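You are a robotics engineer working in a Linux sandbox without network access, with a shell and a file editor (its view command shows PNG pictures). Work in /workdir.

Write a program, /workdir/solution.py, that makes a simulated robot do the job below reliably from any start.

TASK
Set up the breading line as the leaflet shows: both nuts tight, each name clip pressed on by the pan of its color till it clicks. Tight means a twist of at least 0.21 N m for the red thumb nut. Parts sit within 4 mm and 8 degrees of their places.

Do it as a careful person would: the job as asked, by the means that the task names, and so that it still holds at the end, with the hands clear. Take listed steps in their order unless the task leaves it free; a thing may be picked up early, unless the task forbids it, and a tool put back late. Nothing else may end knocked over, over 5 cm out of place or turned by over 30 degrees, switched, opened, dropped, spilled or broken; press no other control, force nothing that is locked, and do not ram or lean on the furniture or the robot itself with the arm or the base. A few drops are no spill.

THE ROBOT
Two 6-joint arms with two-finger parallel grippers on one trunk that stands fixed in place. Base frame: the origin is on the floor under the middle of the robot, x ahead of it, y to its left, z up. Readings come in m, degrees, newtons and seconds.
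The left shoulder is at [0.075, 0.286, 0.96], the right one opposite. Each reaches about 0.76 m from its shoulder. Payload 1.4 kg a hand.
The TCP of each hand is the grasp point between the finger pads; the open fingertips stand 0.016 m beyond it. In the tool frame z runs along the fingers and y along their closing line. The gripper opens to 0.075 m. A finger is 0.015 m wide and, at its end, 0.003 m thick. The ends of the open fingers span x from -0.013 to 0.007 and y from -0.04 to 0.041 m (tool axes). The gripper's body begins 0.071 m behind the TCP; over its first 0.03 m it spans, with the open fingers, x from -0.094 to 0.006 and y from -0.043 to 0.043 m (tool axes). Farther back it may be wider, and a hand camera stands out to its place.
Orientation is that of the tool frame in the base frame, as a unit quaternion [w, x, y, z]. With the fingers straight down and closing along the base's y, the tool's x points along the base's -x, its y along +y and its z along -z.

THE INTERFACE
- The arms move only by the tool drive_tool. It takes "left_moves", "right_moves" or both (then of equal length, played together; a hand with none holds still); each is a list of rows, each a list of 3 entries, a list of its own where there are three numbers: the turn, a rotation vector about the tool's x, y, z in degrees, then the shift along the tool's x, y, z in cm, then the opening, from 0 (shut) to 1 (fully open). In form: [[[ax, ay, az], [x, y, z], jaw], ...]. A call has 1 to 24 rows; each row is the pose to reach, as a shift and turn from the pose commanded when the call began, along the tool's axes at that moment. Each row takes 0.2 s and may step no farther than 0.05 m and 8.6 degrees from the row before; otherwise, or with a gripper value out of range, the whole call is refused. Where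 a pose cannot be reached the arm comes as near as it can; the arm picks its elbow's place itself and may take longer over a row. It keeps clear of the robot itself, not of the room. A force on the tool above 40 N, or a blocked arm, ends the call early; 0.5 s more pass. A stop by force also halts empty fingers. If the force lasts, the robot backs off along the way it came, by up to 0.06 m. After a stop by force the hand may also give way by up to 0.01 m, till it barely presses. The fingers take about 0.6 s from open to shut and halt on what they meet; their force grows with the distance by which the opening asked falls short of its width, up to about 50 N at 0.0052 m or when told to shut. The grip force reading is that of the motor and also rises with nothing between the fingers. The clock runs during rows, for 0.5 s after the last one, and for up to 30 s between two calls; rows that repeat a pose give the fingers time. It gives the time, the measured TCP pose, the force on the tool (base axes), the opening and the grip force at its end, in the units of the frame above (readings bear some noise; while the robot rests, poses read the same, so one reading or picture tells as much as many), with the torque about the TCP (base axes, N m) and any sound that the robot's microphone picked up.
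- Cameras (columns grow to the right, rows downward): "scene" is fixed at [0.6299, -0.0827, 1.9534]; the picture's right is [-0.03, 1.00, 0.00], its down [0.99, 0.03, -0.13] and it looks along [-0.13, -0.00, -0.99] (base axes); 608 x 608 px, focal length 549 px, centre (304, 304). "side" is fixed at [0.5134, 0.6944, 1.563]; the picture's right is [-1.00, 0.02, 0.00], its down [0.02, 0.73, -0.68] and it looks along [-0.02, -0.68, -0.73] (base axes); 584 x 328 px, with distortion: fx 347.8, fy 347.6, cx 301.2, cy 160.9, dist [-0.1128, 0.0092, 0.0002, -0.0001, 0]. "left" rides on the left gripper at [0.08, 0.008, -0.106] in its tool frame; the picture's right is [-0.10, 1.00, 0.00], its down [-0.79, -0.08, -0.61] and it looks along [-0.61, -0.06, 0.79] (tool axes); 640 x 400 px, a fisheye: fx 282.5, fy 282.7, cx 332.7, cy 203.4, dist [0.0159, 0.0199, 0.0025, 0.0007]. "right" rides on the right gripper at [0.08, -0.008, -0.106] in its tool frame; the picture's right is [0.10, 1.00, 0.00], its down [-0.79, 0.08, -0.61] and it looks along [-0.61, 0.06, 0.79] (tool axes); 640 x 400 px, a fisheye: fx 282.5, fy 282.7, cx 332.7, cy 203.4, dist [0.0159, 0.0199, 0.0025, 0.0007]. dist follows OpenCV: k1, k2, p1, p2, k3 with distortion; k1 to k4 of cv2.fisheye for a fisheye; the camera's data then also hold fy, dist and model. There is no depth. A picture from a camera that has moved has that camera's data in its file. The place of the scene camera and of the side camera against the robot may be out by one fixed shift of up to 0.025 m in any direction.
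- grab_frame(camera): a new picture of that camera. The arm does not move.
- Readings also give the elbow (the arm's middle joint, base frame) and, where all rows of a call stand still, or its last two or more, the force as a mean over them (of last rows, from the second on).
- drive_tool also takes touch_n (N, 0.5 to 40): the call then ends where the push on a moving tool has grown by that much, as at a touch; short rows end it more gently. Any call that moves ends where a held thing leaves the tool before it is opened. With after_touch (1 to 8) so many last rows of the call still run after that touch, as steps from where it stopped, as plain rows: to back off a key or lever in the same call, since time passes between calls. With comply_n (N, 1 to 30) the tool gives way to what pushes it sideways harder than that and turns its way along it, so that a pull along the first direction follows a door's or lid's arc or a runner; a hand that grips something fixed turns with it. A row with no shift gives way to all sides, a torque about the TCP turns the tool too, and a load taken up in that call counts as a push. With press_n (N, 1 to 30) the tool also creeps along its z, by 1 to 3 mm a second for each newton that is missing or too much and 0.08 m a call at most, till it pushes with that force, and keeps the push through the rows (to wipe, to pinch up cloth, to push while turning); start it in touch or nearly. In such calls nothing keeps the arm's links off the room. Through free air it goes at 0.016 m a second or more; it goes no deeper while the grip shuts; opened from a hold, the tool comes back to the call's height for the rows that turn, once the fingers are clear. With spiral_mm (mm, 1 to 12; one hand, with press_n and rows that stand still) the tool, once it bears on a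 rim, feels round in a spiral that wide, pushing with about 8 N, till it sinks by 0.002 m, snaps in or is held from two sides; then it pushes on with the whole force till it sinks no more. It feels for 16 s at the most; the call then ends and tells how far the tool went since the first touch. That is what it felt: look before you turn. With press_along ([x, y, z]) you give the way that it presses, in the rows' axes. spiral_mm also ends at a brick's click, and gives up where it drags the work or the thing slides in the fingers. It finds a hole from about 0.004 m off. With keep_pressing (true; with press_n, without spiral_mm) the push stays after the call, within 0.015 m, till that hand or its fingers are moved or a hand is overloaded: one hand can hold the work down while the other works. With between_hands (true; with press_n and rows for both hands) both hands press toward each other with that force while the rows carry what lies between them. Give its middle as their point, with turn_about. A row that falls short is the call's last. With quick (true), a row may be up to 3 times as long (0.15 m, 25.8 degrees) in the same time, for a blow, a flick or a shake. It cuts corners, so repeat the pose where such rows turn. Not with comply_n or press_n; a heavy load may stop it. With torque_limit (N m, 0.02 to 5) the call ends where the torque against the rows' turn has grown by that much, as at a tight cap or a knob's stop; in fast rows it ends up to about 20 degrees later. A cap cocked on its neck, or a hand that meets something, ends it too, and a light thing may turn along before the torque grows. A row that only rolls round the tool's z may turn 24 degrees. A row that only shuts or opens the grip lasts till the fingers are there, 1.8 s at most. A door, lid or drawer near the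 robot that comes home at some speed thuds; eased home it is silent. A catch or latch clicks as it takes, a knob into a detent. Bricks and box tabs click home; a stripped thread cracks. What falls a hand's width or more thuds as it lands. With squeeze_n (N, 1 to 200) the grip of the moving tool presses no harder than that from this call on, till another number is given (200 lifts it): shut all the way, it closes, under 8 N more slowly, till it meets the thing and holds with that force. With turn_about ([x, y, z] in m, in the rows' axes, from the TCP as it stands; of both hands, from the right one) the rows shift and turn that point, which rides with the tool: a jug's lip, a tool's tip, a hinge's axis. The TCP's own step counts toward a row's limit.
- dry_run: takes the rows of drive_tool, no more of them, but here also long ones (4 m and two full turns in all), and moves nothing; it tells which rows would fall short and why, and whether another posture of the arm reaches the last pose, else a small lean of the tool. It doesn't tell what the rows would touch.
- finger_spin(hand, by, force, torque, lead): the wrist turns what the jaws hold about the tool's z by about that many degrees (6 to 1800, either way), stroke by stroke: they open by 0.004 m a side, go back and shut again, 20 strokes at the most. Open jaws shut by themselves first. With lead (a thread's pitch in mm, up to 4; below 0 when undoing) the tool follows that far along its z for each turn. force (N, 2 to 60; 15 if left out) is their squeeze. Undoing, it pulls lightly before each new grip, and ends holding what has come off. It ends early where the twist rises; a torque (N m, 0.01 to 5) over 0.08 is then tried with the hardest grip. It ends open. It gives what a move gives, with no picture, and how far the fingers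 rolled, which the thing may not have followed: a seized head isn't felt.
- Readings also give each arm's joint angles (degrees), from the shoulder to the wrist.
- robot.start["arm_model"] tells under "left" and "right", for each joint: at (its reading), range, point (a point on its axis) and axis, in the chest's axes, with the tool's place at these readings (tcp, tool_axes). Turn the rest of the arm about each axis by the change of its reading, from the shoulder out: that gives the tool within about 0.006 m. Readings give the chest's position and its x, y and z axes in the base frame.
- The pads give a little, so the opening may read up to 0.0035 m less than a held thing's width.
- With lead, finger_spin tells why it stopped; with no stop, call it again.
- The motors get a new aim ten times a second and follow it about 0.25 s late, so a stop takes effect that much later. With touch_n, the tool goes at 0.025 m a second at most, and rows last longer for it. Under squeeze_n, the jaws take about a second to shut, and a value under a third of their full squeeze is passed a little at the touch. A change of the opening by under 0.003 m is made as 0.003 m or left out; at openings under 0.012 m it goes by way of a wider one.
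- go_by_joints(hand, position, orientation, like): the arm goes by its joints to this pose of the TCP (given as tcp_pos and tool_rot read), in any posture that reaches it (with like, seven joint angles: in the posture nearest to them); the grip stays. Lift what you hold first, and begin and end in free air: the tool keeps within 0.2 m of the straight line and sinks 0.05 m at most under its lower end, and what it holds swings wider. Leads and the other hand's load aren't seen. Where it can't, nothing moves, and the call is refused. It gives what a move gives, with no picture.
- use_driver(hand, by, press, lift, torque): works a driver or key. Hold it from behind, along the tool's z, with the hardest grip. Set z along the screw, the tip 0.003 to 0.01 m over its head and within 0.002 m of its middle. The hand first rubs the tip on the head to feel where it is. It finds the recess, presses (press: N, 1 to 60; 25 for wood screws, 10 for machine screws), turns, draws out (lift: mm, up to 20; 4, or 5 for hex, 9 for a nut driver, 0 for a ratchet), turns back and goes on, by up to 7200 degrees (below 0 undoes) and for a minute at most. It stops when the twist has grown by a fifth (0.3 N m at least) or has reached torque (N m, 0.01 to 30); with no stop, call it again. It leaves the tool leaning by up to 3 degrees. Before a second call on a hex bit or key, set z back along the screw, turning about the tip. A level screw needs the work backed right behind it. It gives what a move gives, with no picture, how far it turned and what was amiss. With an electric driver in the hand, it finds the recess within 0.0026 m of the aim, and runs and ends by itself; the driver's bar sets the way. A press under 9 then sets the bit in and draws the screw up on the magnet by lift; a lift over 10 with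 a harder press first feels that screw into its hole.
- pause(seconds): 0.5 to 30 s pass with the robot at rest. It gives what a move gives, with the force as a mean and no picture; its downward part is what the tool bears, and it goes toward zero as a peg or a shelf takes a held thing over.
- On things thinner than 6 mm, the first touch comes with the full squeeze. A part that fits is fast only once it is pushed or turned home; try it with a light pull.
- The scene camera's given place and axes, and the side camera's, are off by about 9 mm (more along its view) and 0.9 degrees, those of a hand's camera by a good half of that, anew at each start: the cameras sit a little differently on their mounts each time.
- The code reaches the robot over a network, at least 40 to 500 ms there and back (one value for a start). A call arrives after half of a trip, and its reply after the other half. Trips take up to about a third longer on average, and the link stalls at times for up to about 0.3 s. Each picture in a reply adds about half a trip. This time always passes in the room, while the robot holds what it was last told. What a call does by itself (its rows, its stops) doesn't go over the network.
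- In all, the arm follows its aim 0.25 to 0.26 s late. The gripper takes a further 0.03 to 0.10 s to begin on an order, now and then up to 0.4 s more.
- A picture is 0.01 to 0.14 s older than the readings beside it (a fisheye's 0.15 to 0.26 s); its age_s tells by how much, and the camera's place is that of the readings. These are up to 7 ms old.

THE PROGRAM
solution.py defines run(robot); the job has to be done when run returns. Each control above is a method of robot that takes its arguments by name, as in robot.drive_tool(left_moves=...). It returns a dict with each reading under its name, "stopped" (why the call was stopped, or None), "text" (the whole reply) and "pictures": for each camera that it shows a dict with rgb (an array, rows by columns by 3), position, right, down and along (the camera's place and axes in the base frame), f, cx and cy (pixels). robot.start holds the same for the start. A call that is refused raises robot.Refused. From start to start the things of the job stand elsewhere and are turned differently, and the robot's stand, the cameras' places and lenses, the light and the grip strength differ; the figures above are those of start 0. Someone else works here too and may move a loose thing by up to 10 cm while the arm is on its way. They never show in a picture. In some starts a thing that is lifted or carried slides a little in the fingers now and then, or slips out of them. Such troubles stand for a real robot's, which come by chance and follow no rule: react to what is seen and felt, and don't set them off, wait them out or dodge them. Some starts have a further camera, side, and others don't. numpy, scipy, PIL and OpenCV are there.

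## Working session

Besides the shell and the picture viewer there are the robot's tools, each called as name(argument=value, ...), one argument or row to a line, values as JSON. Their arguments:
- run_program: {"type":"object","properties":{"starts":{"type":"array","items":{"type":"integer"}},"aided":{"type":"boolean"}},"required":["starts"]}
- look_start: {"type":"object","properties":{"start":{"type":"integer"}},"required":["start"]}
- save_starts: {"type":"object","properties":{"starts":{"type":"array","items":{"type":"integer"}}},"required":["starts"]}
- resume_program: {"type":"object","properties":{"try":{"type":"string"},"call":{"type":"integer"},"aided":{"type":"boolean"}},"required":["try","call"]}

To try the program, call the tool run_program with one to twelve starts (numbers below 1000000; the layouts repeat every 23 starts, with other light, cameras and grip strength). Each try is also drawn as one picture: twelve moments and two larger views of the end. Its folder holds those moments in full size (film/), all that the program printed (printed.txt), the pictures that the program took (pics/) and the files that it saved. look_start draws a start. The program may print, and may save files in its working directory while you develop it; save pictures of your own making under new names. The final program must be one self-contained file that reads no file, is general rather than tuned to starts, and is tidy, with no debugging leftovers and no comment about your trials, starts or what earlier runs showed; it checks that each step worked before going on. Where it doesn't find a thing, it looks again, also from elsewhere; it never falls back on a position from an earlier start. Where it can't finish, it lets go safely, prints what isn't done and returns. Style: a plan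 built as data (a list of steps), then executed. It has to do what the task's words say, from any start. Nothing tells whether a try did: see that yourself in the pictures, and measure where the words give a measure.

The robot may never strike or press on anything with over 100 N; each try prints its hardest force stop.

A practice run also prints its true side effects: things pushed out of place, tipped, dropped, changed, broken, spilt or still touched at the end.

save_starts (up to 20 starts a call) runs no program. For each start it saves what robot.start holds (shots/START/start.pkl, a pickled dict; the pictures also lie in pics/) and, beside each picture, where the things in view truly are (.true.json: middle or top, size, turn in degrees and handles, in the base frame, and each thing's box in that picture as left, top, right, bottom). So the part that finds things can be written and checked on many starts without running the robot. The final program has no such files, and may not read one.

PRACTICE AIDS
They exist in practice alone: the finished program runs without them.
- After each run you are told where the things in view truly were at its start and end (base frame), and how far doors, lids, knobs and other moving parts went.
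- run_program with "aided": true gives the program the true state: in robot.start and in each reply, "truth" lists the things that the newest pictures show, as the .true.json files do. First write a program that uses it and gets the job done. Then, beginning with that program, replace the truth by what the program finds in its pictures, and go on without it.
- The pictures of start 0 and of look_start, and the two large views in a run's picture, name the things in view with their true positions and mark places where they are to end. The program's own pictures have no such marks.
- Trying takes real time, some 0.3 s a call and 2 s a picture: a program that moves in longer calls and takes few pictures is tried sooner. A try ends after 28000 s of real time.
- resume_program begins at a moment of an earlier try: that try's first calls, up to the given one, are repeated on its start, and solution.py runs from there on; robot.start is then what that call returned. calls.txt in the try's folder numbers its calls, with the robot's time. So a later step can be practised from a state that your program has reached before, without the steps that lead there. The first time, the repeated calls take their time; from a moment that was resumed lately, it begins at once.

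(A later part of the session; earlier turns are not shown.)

```bash
cd /workdir; cat src/d_view.py src/f_arm.py
```

```text
# ---------------------------------------------------------------- pictures and fitting shapes to them

EDGE_CONTRAST = 3.0


class View:
    """One picture with its camera's lens and stated pose."""

    def __init__(self, picture):
        self.rgb = np.ascontiguousarray(picture["rgb"])
        u, _, vt = np.linalg.svd(np.array([picture["right"], picture["down"], picture["along"]]).T)
        self.stated = pose(picture["position"], u @ vt)
        self.focal = np.array([picture["f"], picture.get("fy", picture["f"])])
        self.centre = np.array([picture["cx"], picture["cy"]])
        self.dist = picture.get("dist")
        self.fisheye = picture.get("model") == "fisheye"
        self.smooth = cv2.GaussianBlur(self.rgb.astype(np.float32), (0, 0), 0.6)
        self.usable = np.zeros(self.rgb.shape[:2], np.uint8)
        self.usable[3:-3, 3:-3] = 1
        if self.fisheye:
            lit = (cv2.blur(self.smooth.max(-1), (5, 5)) > 14).astype(np.uint8)
            self.usable &= cv2.erode(lit, np.ones((7, 7), np.uint8))

    def project(self, points):
        """The pixels of points given in the camera's axes."""
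        plane, depth = points[..., :2], points[..., 2:]
        if self.fisheye:
            radius = length(plane)[..., None] + 1e-12
            angle = np.arctan2(radius, depth)
            plane = plane / radius * angle * np.polyval([*self.dist[3::-1], 1], np.minimum(angle, 1.6) ** 2)
        else:
            plane = plane / np.maximum(depth, 1e-3)
            if self.dist is not None:
                square = np.minimum((plane ** 2).sum(-1, keepdims=True), 2.0)
                plane = plane * (1 + square * (self.dist[0] + square * self.dist[1]))
        return self.centre + self.focal * plane

    def shows(self, pixels):
        height, width = self.usable.shape
        column, row = np.clip(pixels + 0.5, 0, (width - 1, height - 1)).astype(int).T
        return self.usable[row, column].T > 0

    def sample(self, pixels):
        pixels = pixels.astype(np.float32)
        return cv2.remap(self.smooth, pixels[..., 0], pixels[..., 1], cv2.INTER_CUBIC,
                         borderMode=cv2.BORDER_REPLICATE)

    def from_above(self, camera, grid):
        """The picture's colours at a grid of points, and where it shows them."""
        points = apply(inverse(camera), grid)
        pixels = self.project(points)
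        return self.sample(pixels), self.shows(pixels) & (points[..., 2] > 0)

    def edge_profiles(self, pixels, normals, reach):
        """Offsets along each normal, and the strength (0 to 1) of an edge across it at each offset."""
        offsets = np.arange(-reach - 1, reach + 1.1, 0.5)
        line = pixels[:, None] + offsets[None, :, None] * normals[:, None]
        along = (normals[:, ::-1] * (1, -1))[:, None]
        colour = sum(self.sample(line + k * along) for k in (-2, -1, 0, 1, 2)) / 5
        slope = length(colour[:, 4:] - colour[:, :-4]) + length(colour[:, 3:-1] - colour[:, 1:-3])
        contrast = slope / np.sqrt(colour[:, 2:-2].mean(-1).clip(0) + 20)
        return offsets[2:-2], contrast ** 2 / (contrast ** 2 + EDGE_CONTRAST ** 2)


class Body:
    """A shape at a pose, with the doubt about that pose. It may ride on another body or on the camera.
    Rounded edges make a thing look a little smaller or larger than it is; its stretch takes that up."""

    def __init__(self, name, shape, at, spread, carrier=None):
        self.name, self.shape, self.pose, self.carrier = name, shape, at, carrier
        self.stretch, self.cov = np.zeros(3), np.zeros((9, 9))
        self.doubt(spread)
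        self.seen = self.matched = 0.0

    def doubt(self, deviations):
        """Sets the doubt about the pose, from standard deviations or a covariance."""
        self.cov[:6], self.cov[:, :6] = 0, 0
        self.cov[:6, :6] = np.diag(deviations ** 2) if deviations.ndim == 1 else deviations

    @property
    def agreement(self):
        return self.matched / max(self.seen, 1e-6)


def spread(shift, height, tilt, yaw):
    """Standard deviations of a pose, from mm and degrees."""
    return np.array([shift * MM, shift * MM, height * MM, tilt * DEG, tilt * DEG, yaw * DEG])


class Fit:
    """Moves a camera and bodies, within their covariances, till the bodies' edges lie on the picture's.
    Screens are further bodies that only hide what lies behind them."""

    def __init__(self, view, camera, camera_cov, bodies, screens=()):
        self.view, self.bodies, self.screens = view, bodies, screens
        self.starts = [camera] + [body.pose for body in bodies]
        names = ["camera"] + [body.name for body in bodies]
        self.carriers = np.array([names.index(body.carrier) if body.carrier in names else -1 for body in bodies])
        self.prior = block_diag(camera_cov, np.zeros((3, 3)), *[body.cov for body in bodies])
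        self.prior += 1e-14 * np.eye(len(self.prior))
        self.stiffness = np.linalg.inv(self.prior)
        self.state = np.zeros(len(self.prior))
        self.cov = self.prior
        self.camera = camera

    def poses(self, state):
        poses = [nudge(start, step[:6]) for start, step in zip(self.starts, state.reshape(-1, 9))]
        return poses[0], [at if k < 0 else poses[k] @ inverse(self.starts[k]) @ at
                          for k, at in zip(self.carriers, poses[1:])]

    def choose_samples(self):
        """Keeps the edge samples that nothing hides."""
        camera, poses = self.poses(self.state)
        eye, into_camera = camera[:3, 3], inverse(camera)
        edges = [body.shape.edges(apply(inverse(at), eye)) for body, at in zip(self.bodies, poses)]
        owner = np.concatenate([np.full(len(points), k) for k, (points, _) in enumerate(edges)])
        world = np.vstack([apply(at, points) for at, (points, _) in zip(poses, edges)])
        keep = np.flatnonzero(self.view.shows(self.view.project(apply(into_camera, world))))
        for body, at in [*zip(self.bodies, poses), *((body, body.pose) for body in self.screens)]:
            keep = keep[~body.shape.hides(apply(inverse(at), eye), apply(inverse(at), world[keep]))]
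        self.owner = owner[keep]
        self.points = np.vstack([points for points, _ in edges])[keep]
        self.steps = np.vstack([steps for _, steps in edges])[keep]

    def linearise(self, state):
        """The samples' pixels, normals and weights, and how the state moves them along the normals."""
        camera, poses = self.poses(state)
        at = np.array(poses)[self.owner]
        stretches = state.reshape(-1, 9)[1:, 6:] + [body.stretch for body in self.bodies]
        arm = np.einsum("nij,nj->ni", at[:, :3, :3], self.points * (1 + stretches[self.owner]))
        sight = arm + at[:, :3, 3] - camera[:3, 3]
        pixels = self.view.project(sight @ camera[:3, :3])
        slopes = np.stack([self.view.project((sight + 1e-5 * axis) @ camera[:3, :3]) - pixels
                           for axis in np.eye(3)], -1) / 1e-5
        along = np.einsum("nij,njk,nk->ni", slopes, at[:, :3, :3], self.steps)
        normals = unit(along[:, ::-1] * (1, -1))
        push = np.einsum("ni,nij->nj", normals, slopes)
        swell = np.einsum("ni,nij->nj", push, at[:, :3, :3]) * self.points
        jacobian = np.zeros((len(pixels), len(poses) + 1, 9))
        jacobian[np.arange(len(pixels)), self.owner + 1] = np.c_[push, np.cross(arm, push), swell]
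        jacobian[:, 0, :6] = -np.c_[push, np.cross(sight, push)]
        for k in set(self.carriers) - {-1}:
            riding = self.carriers[self.owner] == k
            lever = sight[riding] + camera[:3, 3] - [camera, *poses][k][:3, 3]
            jacobian[riding, k, :6] += np.c_[push[riding], np.cross(lever, push[riding])]
        return pixels, normals, np.minimum(length(along) / 5, 1.0), jacobian.reshape(len(pixels), -1)

    def search(self, draws=3000, best=5):
        """The most promising of many states drawn from the prior."""
        pixels, normals, weight, jacobian = self.linearise(self.state)
        random = np.random.default_rng(0)
        pick = random.random(len(weight)) < weight * 500 / weight.sum()
        pixels, normals, jacobian = pixels[pick], normals[pick], jacobian[pick]
        white = random.standard_normal((draws, len(self.state))) * random.uniform(0.3, 1.3, (draws, 1))
        states = white @ np.linalg.cholesky(self.prior).T
        shifts = states @ jacobian.T
        reach = int(np.clip(np.percentile(np.abs(shifts), 99), 6, 70))
        _, strength = self.view.edge_profiles(pixels, normals, reach)
        width = 1 + 2 * max(2, reach // 4)
        strength = cv2.blur(cv2.dilate(strength, np.ones((1, width), np.uint8)), (width, 1))
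        index = np.clip((shifts + reach) * 2 + 0.5, 0, 4 * reach).astype(int)
        return states[np.argsort(-strength[np.arange(len(pixels)), index].sum(1))[:best]]

    def settle(self, state, widths):
        """Pulls the samples onto nearby edges, from ever nearer by. Gives the state and its score."""
        for width in widths:
            pixels, normals, weight, jacobian = self.linearise(state)
            offsets, strength = self.view.edge_profiles(pixels, normals, int(2 * width + 2))
            before, middle, after = strength[:, :-2], strength[:, 1:-1], strength[:, 2:]
            peaks = middle * ((middle > before) & (middle >= after))
            places = offsets[1:-1] + 0.25 * ((after - before) / (2 * middle - before - after + 1e-6)).clip(-1, 1)
            for _ in range(3):
                pull = peaks * np.exp(-0.5 * (places / width) ** 2)
                total = pull.sum(1)
                miss = (pull * places).sum(1) / (total + 1e-9)
                trust = weight * total / (total + 0.3) / max(width, 0.8) ** 2
                normal = (jacobian.T * trust) @ jacobian + self.stiffness
                step = np.linalg.solve(normal, jacobian.T @ (trust * miss) - self.stiffness @ state)
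                state = state + step
                places = places - (jacobian @ step)[:, None]
        self.cov, self.weight = np.linalg.inv(normal), weight
        self.match = (peaks * np.exp(-0.5 * places ** 2)).max(1)
        return state, weight @ self.match - 0.25 * state @ self.stiffness @ state

    def solve(self, search=False):
        """Does the fit and writes the results to self.camera and the bodies."""
        self.choose_samples()
        if len(self.owner) >= 10:
            tries = [self.settle(self.state, (4, 2.5, 1.5))]
            if search:
                tries += [self.settle(state, (6, 4, 2.5, 1.5)) for state in self.search()]
            self.state = max(tries, key=lambda outcome: outcome[1])[0]
            self.choose_samples()
        for body in self.bodies:
            body.seen = body.matched = 0.0
        self.score = 0.0
        if len(self.owner) >= 10:
            self.state, self.score = self.settle(self.state, (2, 1.4, 1.0, 0.8))
            self.camera, poses = self.poses(self.state)
            for k, (body, at) in enumerate(zip(self.bodies, poses)):
                own, block = self.owner == k, slice(9 * k + 9, 9 * k + 18)
                body.pose, body.cov = at, self.cov[block, block].copy()
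                body.stretch = body.stretch + self.state[block][6:]
                body.seen, body.matched = self.weight[own].sum(), self.weight[own] @ self.match[own]
        return self


# ---------------------------------------------------------------- one arm

FRICTION = np.array([0.5, 1.35, 0.8, 0.65, 0.55, 0.8])
STIFFNESS = np.array([80, 80, 80, 10, 10, 10]) * DEG
LAG_ROWS = np.array([0, 0, 0, 0.65, 0.65, 0.65])
DROOP = np.array([0, -0.3, -0.15, 0, 0, 0])
# What is unknown of an arm: six joint offsets, its foot's shift, and how shoulder and elbow sag.
ARM_DOUBT = np.array([2, 1.5, 1.5, 2, 2, 3.5, 0.015, 0.015, 0.003, 0.7, 0.7])
JOINT_PLAY = np.array([0.15, 0.15, 0.15, 0.3, 0.3, 0.4])
USABLE = JOINT_RANGE + [[3, -3], [3, -3], [17, -3], [2, -2], [3, -3], [2, -2]]
SCATTER = np.array([0.12, 0.25, 0.25, 0.25, 0.15, 0.15])
LOOSE, SNUG = spread(7, 7, 4, 4), spread(1, 2, 1.5, 1.2)
# The most that a row may shift the tool, turn it, and turn a joint.
BRISK, STEADY, GENTLE = (0.03, 5.5, 5.5), (0.01, 3.5, 3.5), (0.004, 2, 2)
PARKED = np.array([-75, 0, 85, 80, 90, 0.0])


class Trouble(Exception):
    """A step did not go as meant."""


def sag(joints, errors):
    upper = np.sin(joints[..., 1:2] * DEG)
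    fore = np.sin((joints[..., 1:2] + joints[..., 2:3] - 14) * DEG)
    return errors[9] * (upper + fore) / 2 * np.eye(6)[1] + errors[10] * fore * np.eye(6)[2]


class Arm:
    """Knows where its tool truly is, and moves it in spite of soft, sticking joints."""

    def __init__(self, robot, hand):
        self.robot, self.hand = robot, hand
        self.read(robot.start)
        self.stated_mount = inverse(forward(hand, self.joints)) @ View(robot.start["pictures"][hand]).stated
        self.mount = self.stated_mount
        self.errors, self.error_cov = np.zeros(len(ARM_DOUBT)), np.diag(ARM_DOUBT ** 2)
        self.residual = np.zeros(6)
        self.bias, self.band = DROOP, FRICTION
        self.command, self.jaw = self.joints, FULL_OPENING
        self.load, self.empty_bias = None, DROOP

    def read(self, reply):
        w, x, y, z = reply[self.hand + "_tool_rot"]
        tool = pose(reply[self.hand + "_tcp_pos"], Rotation.from_quat([x, y, z, w]).as_matrix())
        self.joints = self.sharpened(np.delete(reply[self.hand + "_joint angles"], 2), tool)
        self.opening = reply[self.hand + "_opening"]
        self.reply = reply

    def sharpened(self, joints, tool):
        """Rounded joint readings, made finer by the tool's pose that was read with them."""
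        weights = 1 / spread(0.06, 0.06, 0.05, 0.05)
        slopes = tool_jacobian(self.hand, joints) * weights[:, None]
        miss = weights * gap(tool, forward(self.hand, joints))
        return joints + np.linalg.solve(slopes.T @ slopes + np.eye(6) / 0.05 ** 2, slopes.T @ miss)

    # Between readings and true poses.

    def modelled(self, joints, errors):
        tool = forward(self.hand, joints + errors[:6] + sag(joints, errors))
        return pose(tool[:3, 3] + errors[6:9], tool[:3, :3])

    def tool_at(self, joints):
        return nudge(self.modelled(joints, self.errors), self.residual)

    @property
    def tool(self):
        return self.tool_at(self.joints)

    def joints_for(self, tools):
        """The readings that put the tool truly at these poses, and the arm's length to spare."""
        tools = np.array(tools)
        tools[..., :3, 3] -= self.residual[:3] + self.errors[6:9]
        tools[..., :3, :3] = turn(-self.residual[3:]) @ tools[..., :3, :3]
        joints, spare = backward(self.hand, tools)
        joints = joints - self.errors[:6]
        return joints - sag(joints - sag(joints, self.errors), self.errors), spare

    def picture(self):
        """A new picture of the hand's camera, with the joint readings that go with it."""
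        view = View(self.robot.grab_frame(camera=self.hand)["pictures"][self.hand])
        self.joints = self.sharpened(self.joints, view.stated @ inverse(self.stated_mount))
        return view

    def camera_belief(self):
        """The camera's likely pose, its covariance, and how the arm's errors move it."""
        camera = self.modelled(self.joints, self.errors) @ self.mount
        slopes = np.array([gap(self.modelled(self.joints, self.errors + 1e-4 * step) @ self.mount, camera)
                           for step in np.eye(len(self.errors))]).T / 1e-4
        play = slopes[:, :6] * JOINT_PLAY
        cov = slopes @ self.error_cov @ slopes.T + play @ play.T + np.diag(spread(0.7, 0.7, 0.1, 0.1) ** 2)
        return camera, cov, slopes

    def learn_camera(self, found, found_cov):
        """Takes in where a picture showed the camera to be."""
        camera, cov, slopes = self.camera_belief()
        gain = self.error_cov @ slopes.T @ np.linalg.inv(cov)
        self.errors = self.errors + gain @ gap(found, camera)
        self.error_cov = self.error_cov - gain @ (cov - found_cov) @ gain.T + np.diag((ARM_DOUBT / 60) ** 2)
        self.residual = gap(found @ inverse(self.mount), self.modelled(self.joints, self.errors))

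    def find_mount(self):
        """Finds the camera's true place on the hand from the fingers' outline. Gives how well it fits."""
        view, along = self.picture(), self.stated_mount[:3, 2]
        cov = np.diag(spread(3.5, 3.5, 0.4, 0.4) ** 2)
        cov[:3, :3] += np.outer(along, along) * (9 * MM) ** 2
        fingers = Body("fingers", finger_edges(self.opening), np.eye(4), np.zeros(6))
        fit = Fit(view, self.stated_mount, cov, [fingers]).solve(search=True)
        return fit.camera, fingers.agreement

    # Moving.

    def send(self, commands, hold=0, **options):
        """Plays joint commands as rows, in as many calls as it takes."""
        rows, before = [], self.command
        for command in commands:
            step = gap(forward(self.hand, command), forward(self.hand, before))
            count = int(max(length(step[:3]) / 0.04, length(step[3:]) / DEG / 7)) + 1
            rows += list(np.linspace(before, command, count + 1)[1:])
            before = command
        rows += [before] * hold
        for first in range(0, len(rows), 24):
            batch, origin = rows[first:first + 24], inverse(forward(self.hand, self.command))
            steps = [origin @ forward(self.hand, row) for row in batch]
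            moves = [[(turn_vector(step[:3, :3]) / DEG).tolist(), (step[:3, 3] * 100).tolist(),
                      float(np.clip(self.jaw / FULL_OPENING, 0, 1))] for step in steps]
            self.read(self.robot.drive_tool(**{self.hand + "_moves": moves}, **options))
            self.command = batch[-1]
            if self.reply["stopped"]:
                reason = self.reply["stopped"]
                self.resync()
                raise Trouble(f"the {self.hand} arm was stopped: {reason}")

    def resync(self):
        """Sets the arm's command to where the arm is."""
        tool, self.command = forward(self.hand, self.joints), self.joints
        x, y, z, w = Rotation.from_matrix(tool[:3, :3]).as_quat().tolist()
        self.read(self.robot.go_by_joints(hand=self.hand, position=tool[:3, 3].tolist(), orientation=[w, x, y, z]))

    def paced(self, path, pace):
        """Readings for each row along a path from here, eased in and out."""
        path = np.vstack([self.joints, np.clip(path, *USABLE.T)])
        path = np.vstack([np.linspace(a, b, int(np.abs(b - a).max() / 10) + 2)[:-1] for a, b in zip(path, path[1:])]
                         + [path[-1]])
        steps = np.array([tool_jacobian(self.hand, a) @ (b - a) for a, b in zip(path, path[1:])])
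        sizes = np.c_[length(steps[:, :3]), length(steps[:, 3:]) / DEG, np.abs(np.diff(path, axis=0)).max(1)]
        along = np.r_[0, np.cumsum((sizes / pace).max(1) + 1e-9)]
        rows = np.arange(int(along[-1]) + 3)
        done = np.cumsum(np.minimum(np.minimum(rows, rows[::-1]) + 1, 3))
        return np.array([np.interp(done / done[-1] * along[-1], along, column) for column in path.T]).T

    def commands_for(self, rows):
        """Commands for rows of readings, each joint leading by as much as friction and lag hold it back."""
        rest, heading, rests, headings = self.joints, np.zeros(6), [], []
        for joints in rows:
            moving = np.abs(joints - rest) > 0.05
            heading, rest = np.where(moving, np.sign(joints - rest), heading), np.where(moving, joints, rest)
            rests.append(rest)
            headings.append(heading)
        rests = np.vstack([self.joints, rests, rest])
        headings = np.vstack([headings, heading, heading])
        speeds = np.gradient(rests, axis=0)
        return rests + self.bias + headings * self.band + speeds * LAG_ROWS, rests, heading

    def follow(self, path, pace=GENTLE, **options):
        """Moves through free air, and learns from where the joints come to rest."""
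        commands, (start, *_, rest), heading = self.commands_for(self.paced(path, pace))
        self.send([*commands, commands[-1], rest + self.bias], **options)
        stuck = np.abs(self.joints - start) < np.minimum(0.08, 0.4 * np.abs(rest - start))
        short = np.abs(heading) * (rest - self.joints) + 0.2 * FRICTION * heading * stuck
        self.bias = self.bias + 0.45 * short
        self.band = np.clip(self.band + 0.25 * heading * short, 0.3 * FRICTION, 1.7 * FRICTION)

    def bear(self, path, force=(0, 0, 0), pace=GENTLE, **options):
        """Moves in touch with something, and leaves the joints bearing on it with a force."""
        commands, rests, _ = self.commands_for(self.paced(path, pace))
        self.send(commands + [self.effort(force, joints) for joints in rests], hold=1, **options)

    def effort(self, force, joints):
        """How far the commands must lead for the tool to bear with a force."""
        return force @ tool_jacobian(self.hand, joints)[:3] / DEG / STIFFNESS

    def relax(self):
        self.send(np.linspace(self.command, self.joints + self.bias, 4)[1:], hold=1)

    def straight(self, start, end):
        """The readings along a straight line between two true poses."""
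        way = gap(end, start)
        count = int(max(length(way[:3]) / 0.01, length(way[3:]) / DEG / 5)) + 1
        return np.clip(self.joints_for([nudge(start, way * k / count) for k in range(count + 1)])[0], *USABLE.T)

    def swing(self, joints):
        self.follow([joints], BRISK)

    def line(self, tool, pace=GENTLE):
        self.follow(self.straight(self.tool, tool)[1:], pace)

    def settle(self, tool, tolerance=SNUG, tries=8):
        """Moves to a true pose and corrects, with the joints best fit for it, till it is within tolerance."""
        if length(gap(tool, self.tool) / LOOSE) > 1:
            self.line(tool)
        for _ in range(tries):
            miss = gap(tool, self.tool) / tolerance
            if length(miss) < 1:
                return True
            slopes, choices = tool_jacobian(self.hand, self.joints) / tolerance[:, None], []
            for used in list(itertools.product((0, 1), repeat=6))[1:]:
                step = np.linalg.solve((slopes * used).T @ (slopes * used) + 0.01 * np.eye(6), (slopes * used).T @ miss)
                choices.append((length(miss - slopes @ step) ** 2 + 0.5 * np.sum((slopes * used * SCATTER) ** 2), step))
            step = min(choices, key=lambda choice: choice[0])[1]
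            self.follow([self.joints + step])
        return length(gap(tool, self.tool) / tolerance) < 1

    def grip(self, opening, **options):
        self.jaw = opening
        self.send([self.command], hold=1, **options)

    def wiggle(self, push, sway=1.0):
        """Bears down ever harder, while a light sideways force goes round and round."""
        base, angles = self.command, np.arange(18) * np.pi / 4
        forces = np.c_[sway * np.cos(angles), sway * np.sin(angles), -push * np.minimum(angles / np.pi / 3, 1)]
        self.send([base + self.effort(force, self.joints) for force in [*forces, -push * EZ]], hold=1)
```

```bash
cd /workdir; cat src/c_kin.py src/e_gripper.py src/g_parts.py src/h_find.py
```

```text
# ---------------------------------------------------------------- kinematics of one arm

SIDE = {"left": 1.0, "right": -1.0}
FOOT = np.array([0.06, 0.3, 0.96])
UPPER_ARM, FOREARM, WRIST = 0.264, np.array([-0.06, 0, 0.245]), 0.074
HAND = np.array([0.044, 0, 0.1663])
JOINT_RANGE = np.array([[-148, 173], [-88, 118], [2, 175], [-88, 88], [2, 178], [-118, 118]], float)
FINGERS_DOWN = np.diag([-1.0, 1.0, -1.0])


def joint_frames(hand, joints):
    """The tool's pose at these joint angles, with a point on each joint's axis and that axis."""
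    side = SIDE[hand]
    links = [(FOOT * (1, side, 1), -side * EZ), (0.02 * EX, EY), (UPPER_ARM * EZ, EY),
             (FOREARM, EY), (WRIST * EZ, -side * EX), (0 * EZ, -side * EZ)]
    point, rotation, points, axes = np.zeros(3), np.eye(3), [], []
    for (offset, axis), angle in zip(links, np.asarray(joints) - (0, 0, 0, 0, 90, 0)):
        point = point + rotation @ offset
        points.append(point)
        axes.append(rotation @ axis)
        rotation = rotation @ turn(axis * angle * DEG)
    return pose(point + rotation @ HAND, rotation), np.array(points), np.array(axes)


def forward(hand, joints):
    return joint_frames(hand, joints)[0]


def tool_jacobian(hand, joints):
    """The tool's shift and turn for one degree of each joint."""
    tool, points, axes = joint_frames(hand, joints)
    return np.hstack([np.cross(axes, tool[:3, 3] - points), axes]).T * DEG


def backward(hand, tool):
    """The joint angles for tool poses (one or many), and how much of the arm's length is to spare."""
    side, rotation = SIDE[hand], tool[..., :3, :3]
    x, y, z = np.moveaxis(tool[..., :3, 3] - rotation @ HAND - FOOT * (1, side, 1), -1, 0)
    swing = np.arctan2(y, x)
    cos, sin = np.cos(swing)[..., None], np.sin(swing)[..., None]
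    ahead = cos * rotation[..., 0, :] + sin * rotation[..., 1, :]
    across = cos * rotation[..., 1, :] - sin * rotation[..., 0, :]
    pitch = np.arctan2(ahead[..., 2], rotation[..., 2, 2]) % (2 * np.pi)
    out, up = np.hypot(x, y) - 0.02 - WRIST * np.sin(pitch), z - WRIST * np.cos(pitch)
    span, forearm = np.hypot(out, up), length(FOREARM)
    bend = np.arccos(np.clip((span ** 2 - UPPER_ARM ** 2 - forearm ** 2) / (2 * UPPER_ARM * forearm), -1, 1))
    shoulder = np.arctan2(out, up) - np.arctan2(forearm * np.sin(bend), UPPER_ARM + forearm * np.cos(bend))
    elbow = bend + np.arctan2(-FOREARM[0], FOREARM[2])
    joints = [-side * swing, shoulder, elbow, pitch - shoulder - elbow,
              np.pi / 2 + side * np.arcsin(np.clip(across[..., 2], -1, 1)),
              -side * np.arctan2(across[..., 0], across[..., 1])]
    return np.stack(joints, -1) / DEG, UPPER_ARM + forearm - span


# ---------------------------------------------------------------- the gripper's own shape (tool axes)

FULL_OPENING = 0.075
FINGERTIP = 0.016
FINGER_FRONT = 6.8
# Cuts through a finger in mm: z, x of its back edge, y of its inner and its outer face from the pad.
FINGER_CUTS = np.array([[16, -5.6, -0.3, 2.8], [-10, -30, 1.1, 7.2], [-30, -46.2, 2.1, 15.6],
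                        [-50, -85, 3.1, 24], [-66, -94, 3.1, 25]])
PALM = [(-94, 7), (-44, 44), (-101, -60)]
WRIST_BOX = [(-76, -12), (-32, 32), (-200, -101)]
CAMERA = [(68, 92), (-20, 20), (-118, -94)], [(0, 80), (-12, 12), (-125, -100)]


def finger_point(x, y, z, side, opening):
    return x, side * (y + opening / 2 / MM), z


def finger_edges(opening):
    """The edges of both fingers that the hand's own camera sees."""
    outer = [(6.4, y, z) for z, _, _, y in FINGER_CUTS[:4]]
    inner = [(7, 3.1, -50), (6, -0.3, 16)] + [(x, y, z) for z, x, y, _ in FINGER_CUTS[:3]]
    end = [(6.7, 0.4, 16), (6.7, 2.2, 16)]
    return Shape(lines=[[finger_point(*point, side, opening) for point in line]
                        for side in (-1, 1) for line in (outer, inner, end)], spacing=1.5)


def gripper_pieces(opening):
    """The corners of convex pieces that make up the fingers and the palm."""
    pieces = [[finger_point(x, y, z, side, opening)
               for z, back, *faces in pair for x in (FINGER_FRONT, back) for y in faces]
              for side in (-1, 1) for pair in zip(FINGER_CUTS, FINGER_CUTS[1:])]
    return np.array(pieces + [list(itertools.product(*box)) for box in (PALM, WRIST_BOX)]) * MM


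def fill(corners, count):
    """A grid of points through a piece with eight corners."""
    share = np.linspace([1, 0], [0, 1], count)
    return np.einsum("ai,bj,ck,ijkx->abcx", share, share, share, corners.reshape(2, 2, 2, 3)).reshape(-1, 3)


def mask_gripper(view, mount, opening):
    """Marks what the hand's own gripper covers in its camera's picture."""
    covered = np.zeros_like(view.usable)
    for corners in gripper_pieces(opening):
        pixels = view.project(apply(inverse(mount), fill(corners, 4)))
        cv2.fillConvexPoly(covered, cv2.convexHull(pixels.round().astype(np.int32)), 1)
    view.usable &= 1 - cv2.dilate(covered, np.ones((7, 7), np.uint8))


# ---------------------------------------------------------------- the parts (mm, from the middle of the foot)

DECK, FLOOR = 58, 5
WINDOWS = (-105, 0, 105)
STUD_X, STUD_Y, STUD_TOP = 110, 98, 76
RIB_Y, RIB_TOP = -98, 63.5
CUP_HOLE = (187.5, 30)


def frame_shape():
    deck = (DECK - 2.6, DECK)
    cuts = [-165] + [x + side * 45.6 for x in WINDOWS for side in (-1, 1)] + [220]
    boxes = [(-165, 220, -115, -73.5, *deck), (-165, 220, 73.5, 118, *deck), (-165, 220, -115, 118, 2.3, FLOOR)]
    boxes += [(x0, x1, -74, 74, *deck) for x0, x1 in zip(cuts[::2], cuts[1::2])]
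    boxes += [(x, x + 2.7, -115, 118, 3, DECK - 1) for x in (-165, 217.3)]
    boxes += [(x - 15, x + 15, RIB_Y - 3.75, RIB_Y + 3.75, DECK - 1, RIB_TOP) for x in WINDOWS]
    studs = [(x, STUD_Y, 3.7, DECK, STUD_TOP) for x in (-STUD_X, STUD_X)]
    return Shape(boxes, studs, [ring(*CUP_HOLE, DECK, 21)], spacing=4)


def guard_shape():
    holes = [ring(x, 0, 5, 4.8, 12) for x in (-STUD_X, STUD_X)]
    return Shape([(-140, 140, -15.5, 19.5, 0, 5), (-85, 85, 4.3, 8.3, 1, 75)], lines=holes, spacing=3)


def pan_shape():
    rims = [[(x * 50.5, y * 78, z) for x, y in ((-1, -1), (1, -1), (1, 1), (-1, 1), (-1, -1))] for z in (48, 50)]
    blocks = [(-38.5, 38.5, -65, 65, 0, 2)]
    for side in (-1, 1):
        for inner, outer, z in ((0, 8, (48, 50)), (-1, 1, (25, 48)), (-3.5, -1.5, (0, 25))):
            blocks += [(*sorted((side * (42.5 + inner), side * (42.5 + outer))), -70 - outer, 70 + outer, *z),
                       (-42.5 - outer, 42.5 + outer, *sorted((side * (70 + inner), side * (70 + outer))), *z)]
    return Shape(lines=rims + rounded(42.5, 70, 50, 8) + rounded(38.5, 65, 0, 8), blocks=blocks, spacing=3)


def grid_shape(bars, half):
    boxes = [(x - half, x + half, -60, 60, 9, 12) for x in np.linspace(half - 33.3, 33.3 - half, bars)]
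    for side in (-1, 1):
        boxes += [(-33, 33, side * 52 - 2, side * 52 + 2, 4, 9), (-2, 2, *sorted((side * 36, side * 57.5)), 9, 42)]
    return Shape(boxes, spacing=3)


def bridge_shape():
    return Shape([(-16.5, 16.5, -60, 60, 10.5, 13.5), (-16.5, -14, -60, 60, 0, 12.5),
                  (14, 16.5, -60, 60, 0, 12.5), (-2, 2, -20, 20, 12.5, 30)])


def leaflet_shape():
    sheet = [[(x * 210, y * 134, y * 265) for x, y in ((-1, 0), (1, 0), (1, 1), (-1, 1), (-1, 0))]]
    return Shape(lines=sheet, blocks=[(-210, 210, 27 * k + 27, 195, 0, 53 * k + 53) for k in range(5)], spacing=6)


PINCH = pose((0, 0, -0.009))
PITCHES = (-25, -12, 0, 10, 20, 28, 35, 41, 46, 50, 54, 59, 65, 72)
# Fingers that shut askew on a part turn it their way; that takes one which is out of square reach.
TWISTS = (0, -15, 15, -30, 30)


def hand_pose(point, heading, pitch):
    """The tool's pose when its fingertips pinch at a point, close level and lean toward a heading."""
    return pose(point, rot_z(heading) @ rot_y(-pitch) @ FINGERS_DOWN) @ PINCH


class Kind:
    """What alike parts share.
    face: the rectangle (x0, x1, y0, y1) and the height that show from above.
    period: the turn in degrees that leaves the part the same, 0 for a round one.
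    holds: where the fingers may pinch it (x, y, z), the heading along its faces there, its width, a cost."""

    def __init__(self, shape, face, period, holds, squeeze=200):
        self.shape, self.period, self.squeeze = shape, period, squeeze
        self.outline, self.face_height = np.reshape(face[:4], (2, 2)) * MM, face[4] * MM
        self.footprint = np.array(list(itertools.product(*np.linspace(*self.outline.T, 13).T, [0])))
        self.turns = np.array([pose(rotation=rot_z(angle)) for angle in range(0, 360, period or 15)])
        ways = [([hand_pose(np.multiply(point, MM), heading + flip + twist, pitch) for twist in TWISTS],
                 width * MM, cost + (pitch / 40) ** 2 + max(0, pitch - 50) / 4)
                for *point, heading, width, cost in holds for flip in (0, 180) for pitch in PITCHES]
        self.approaches, self.widths, self.costs = map(np.array, zip(*ways))
        self.grasps = self.approaches[:, 0]
        turned = (self.turns[:, None] @ self.grasps).reshape(len(self.turns), -1, 16)
        self.twins = np.array([length(rows[:, None] - turned[0]).argmin(1) for rows in turned])

    def any_turn(self, costs):
        """Costs by grasp, where each of the turns that leave the part the same will do."""
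        return costs[..., self.twins].min(-2)


FRAME = Kind(frame_shape(), (-165, 220, -115, 120, DECK), 360,
             [(x, y, DECK - 2, 90, 14, abs(x - 27) / 50) for x in (-52.5, 52.5) for y in (-52, -35, 35, 52)])
GUARD = Kind(guard_shape(), (-140, 140, -15.5, 19.5, 5), 360,
             [(x, 6.25, 62, 0, 3.5, abs(x) / 70) for x in (-70, -45, -20, 0, 20, 45, 70)])
NUT = Kind(Shape(posts=[(0, 0, 13.8, 4.7, 16), (0, 0, 9.4, 0, 4.7)], lines=[ring(0, 0, 16, 4.4, 12)]), (-14, 14, -14, 14, 14), 0,
           [(0, 0, 11.5, heading, 28, 0) for heading in range(0, 180, 15)])
PAN = Kind(pan_shape(), (-50.5, 50.5, -78, 78, 50), 180,
           [(x, y, 48, 90, 8, abs(y) / 50) for x in (-46.5, 46.5) for y in (-48, -24, 0, 24, 48)]
           + [(x, y, 48, 0, 8, 0.8 + abs(x) / 50) for x in (-22, 0, 22) for y in (-74, 74)])
TABS = [(0, y, 34, heading, width, cost) for y in (-46, 46) for heading, width, cost in ((90, 4, 0), (0, 21.5, 1))]
SIFTER = Kind(grid_shape(9, 2.5), (-33, 33, -60, 60, 12), 180, TABS)
DRAINER = Kind(grid_shape(5, 1.7), (-33, 33, -60, 60, 12), 180, TABS)
BRIDGE = Kind(bridge_shape(), (-16.5, 16.5, -60, 60, 12), 180, [(0, 0, 25, 90, 4, 0), (0, 0, 25, 0, 40, 1.5)])
CLIP = Kind(Shape([(-26, 26, -10, 10, 0, 14)]), (-26, 26, -10, 10, 12), 180,
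            [(0, 0, 11.5, 0, 20, 0), (0, 0, 11.5, 90, 52, 0.5)])
CUP = Kind(Shape(posts=[(0, 0, 19.5, 0, 85)], lines=[ring(0, 0, 85, 17.5)], spacing=3), (-20, 20, -20, 20, 85), 0,
           [(0, 0, 70, heading, 39, 0) for heading in range(0, 180, 15)], 25)
LEAFLET = leaflet_shape()

# Colours against the table's, as logarithms: brightness, red over green, green over blue.
STEEL, WHITE, YELLOW, ORANGE = (0.55, 0, 0), (0.7, 0.02, 0.04), (0.3, 0.18, 0.9), (0.3, 0.5, 0.4)
RED, GREEN, BLUE, PURPLE = (0.05, 0.72, 0.08), (0.14, -0.4, 0.35), (-0.13, -0.33, -0.37), (-0.07, 0.2, -0.3)

PARTS = [("frame", FRAME, STEEL), ("white pan", PAN, WHITE), ("yellow pan", PAN, YELLOW),
         ("orange pan", PAN, ORANGE), ("guard", GUARD, STEEL), ("sifting grid", SIFTER, BLUE),
         ("draining grid", DRAINER, PURPLE), ("bridge 1", BRIDGE, GREEN), ("bridge 2", BRIDGE, GREEN),
         ("nut 1", NUT, RED), ("nut 2", NUT, RED), ("egg clip", CLIP, YELLOW), ("crumbs clip", CLIP, ORANGE),
         ("starch clip", CLIP, WHITE), ("cup", CUP, STEEL)]


# ---------------------------------------------------------------- finding parts anywhere on the table

CELL = 0.003
GROUND = np.stack(np.meshgrid(np.arange(0.17, 0.95, CELL), np.arange(-0.8, 0.8, CELL), indexing="ij"), -1)


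def outside(kind, points):
    """How far points, given in a part's own x and y, lie outside its outline."""
    if kind.period == 0:
        return length(points) - kind.outline[0, 1]
    return np.maximum(kind.outline[:, 0] - points, points - kind.outline[:, 1]).max(-1)


def likeness(tints, colour):
    """From 0 to 1, how well tints agree with a colour."""
    brightness, chroma, wanted = tints[..., 0], tints[..., 1:], np.array(colour[1:])
    if length(wanted) < 0.1:
        return np.clip(brightness / (0.6 * colour[0]) - 0.3, 0, 1) * np.exp(-(length(chroma - wanted) / 0.16) ** 2)
    along = chroma @ unit(wanted)
    across = length(chroma - along[..., None] * unit(wanted))
    return np.clip(1.6 * along / length(wanted) - 0.2, 0, 1) * np.exp(-(across / (0.3 * along.clip(0.2))) ** 2)


class Chart:
    """A picture redrawn as seen from above, to search for parts by their colour and outline."""

    def __init__(self, view, camera):
        self.view, self.camera = view, camera
        colours, shown = self.layer(TABLE)
        middle = shown & (np.abs(GROUND[..., 0] - 0.58) < 0.2) & (np.abs(GROUND[..., 1]) < 0.6)
        self.table = np.median(colours[middle], 0)

    def layer(self, height):
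        return self.view.from_above(self.camera, np.dstack([GROUND, np.full(GROUND.shape[:2], height)]))

    def tints(self, height):
        colours, shown = self.layer(height)
        red, green, blue = np.moveaxis(np.log((colours.clip(0) + 4) / (self.table + 4)), -1, 0)
        return np.dstack([(red + green + blue) / 3, red - green, green - blue]) * shown[..., None]

    def covered(self, shape, at, height):
        """Which cells of the layer at this height a part covers in the picture."""
        eye, points = self.camera[:3, 3], apply(at, shape.points)
        spots = eye[:2] + (points[:, :2] - eye[:2]) * ((eye[2] - height) / (eye[2] - points[:, 2:]))
        cells = ((spots - GROUND[0, 0]) / CELL).round().astype(np.int32)[:, ::-1]
        return cv2.fillConvexPoly(np.zeros(GROUND.shape[:2], np.uint8), cv2.convexHull(cells), 1) > 0

    def candidates(self, kind, colour, floor, others, count=4):
        """Likely poses of a part that stands at this height, the best first, each with its score."""
        height = floor + kind.face_height
        tints = self.tints(height)
        free = ~np.any([self.covered(*other, height) for other in others] + [tints[..., 0] == 0], 0)
        inner = (likeness(tints, colour) * free).astype(np.float32)
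        strange = (1 - np.exp(-(length(tints * (0.3, 1, 1)) / 0.15) ** 2)) * free
        outer = np.maximum(inner, 0.5 * strange).astype(np.float32)
        bands = [(inner, -1, 0, 1), (outer, 0.003, 0.014, -1)]
        if kind is CUP:
            glint = (tints[..., 0] * free).astype(np.float32)
            bands = [(glint, -0.004, 0.001, 2), (glint, -0.012, -0.005, -1), (glint, 0.003, 0.008, -1),
                     (strange.astype(np.float32), -1, 0.02, -1)]
        half = int(length(np.abs(kind.outline).max(1)) / CELL) + 8
        cells = np.stack(np.mgrid[-half:half + 1, -half:half + 1], -1) * CELL
        yaws = np.arange(0, max(kind.period, 1), 6 if half > 45 else 12)
        scores = np.zeros((len(yaws), *inner.shape), np.float32)
        for score, yaw in zip(scores, yaws):
            beyond = outside(kind, cells @ rot_z(yaw)[:2, :2])
            for image, low, high, weight in bands:
                band = ((beyond > low) & (beyond <= high)).astype(np.float32)
                score += cv2.filter2D(image, -1, band * (weight / band.sum()), borderType=cv2.BORDER_CONSTANT)
        best, found = scores.max(0), []
        for _ in range(count):
            cell = np.unravel_index(best.argmax(), best.shape)
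            found.append((flat_pose(*GROUND[cell], yaws[scores[:, cell[0], cell[1]].argmax()], floor), best[cell]))
            best[length(GROUND - GROUND[cell]) < 0.03] = -9
        return found

    def find(self, kind, colour, others, floor=TABLE, camera_doubt=np.zeros(6)):
        """The best fit of a part among its candidates: its pose, a mark of up to 1, and the camera's pose."""
        results, found = [], self.candidates(kind, colour, floor, others)
        for at, score in found:
            if score < found[0][1] - 0.3:
                break
            middle = pose((*kind.outline.mean(1), 0))
            for flip in range(0, kind.period or 1, 180):
                start = at @ middle @ pose(rotation=rot_z(flip)) @ inverse(middle)
                body = Body("part", kind.shape, start, spread(5, 0.3, 0.2, 5 * (kind.period > 0)))
                fit = Fit(self.view, self.camera, np.diag(camera_doubt ** 2), [body]).solve(search=True)
                results.append((body.pose, 0.7 * body.agreement + 0.3 * score, fit.camera))
        return max(results, key=lambda result: result[1])

    def find_leaflet(self, frame):
        """The leaflet, which stands somewhere behind the frame, by its outline."""
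        x, y = apply(frame, (*FRAME.outline.mean(1), 0))[:2]
        starts = itertools.product((0.19, 0.25), (-0.12, 0, 0.12), (-102, -90, -78))
        sheets = [Body("leaflet", LEAFLET, flat_pose(x + ahead, y + aside, yaw), spread(25, 1, 0.7, 4))
                  for ahead, aside, yaw in starts]
        return max(sheets, key=lambda sheet: Fit(self.view, self.camera, np.zeros((6, 6)), [sheet]).solve(True).score)
```

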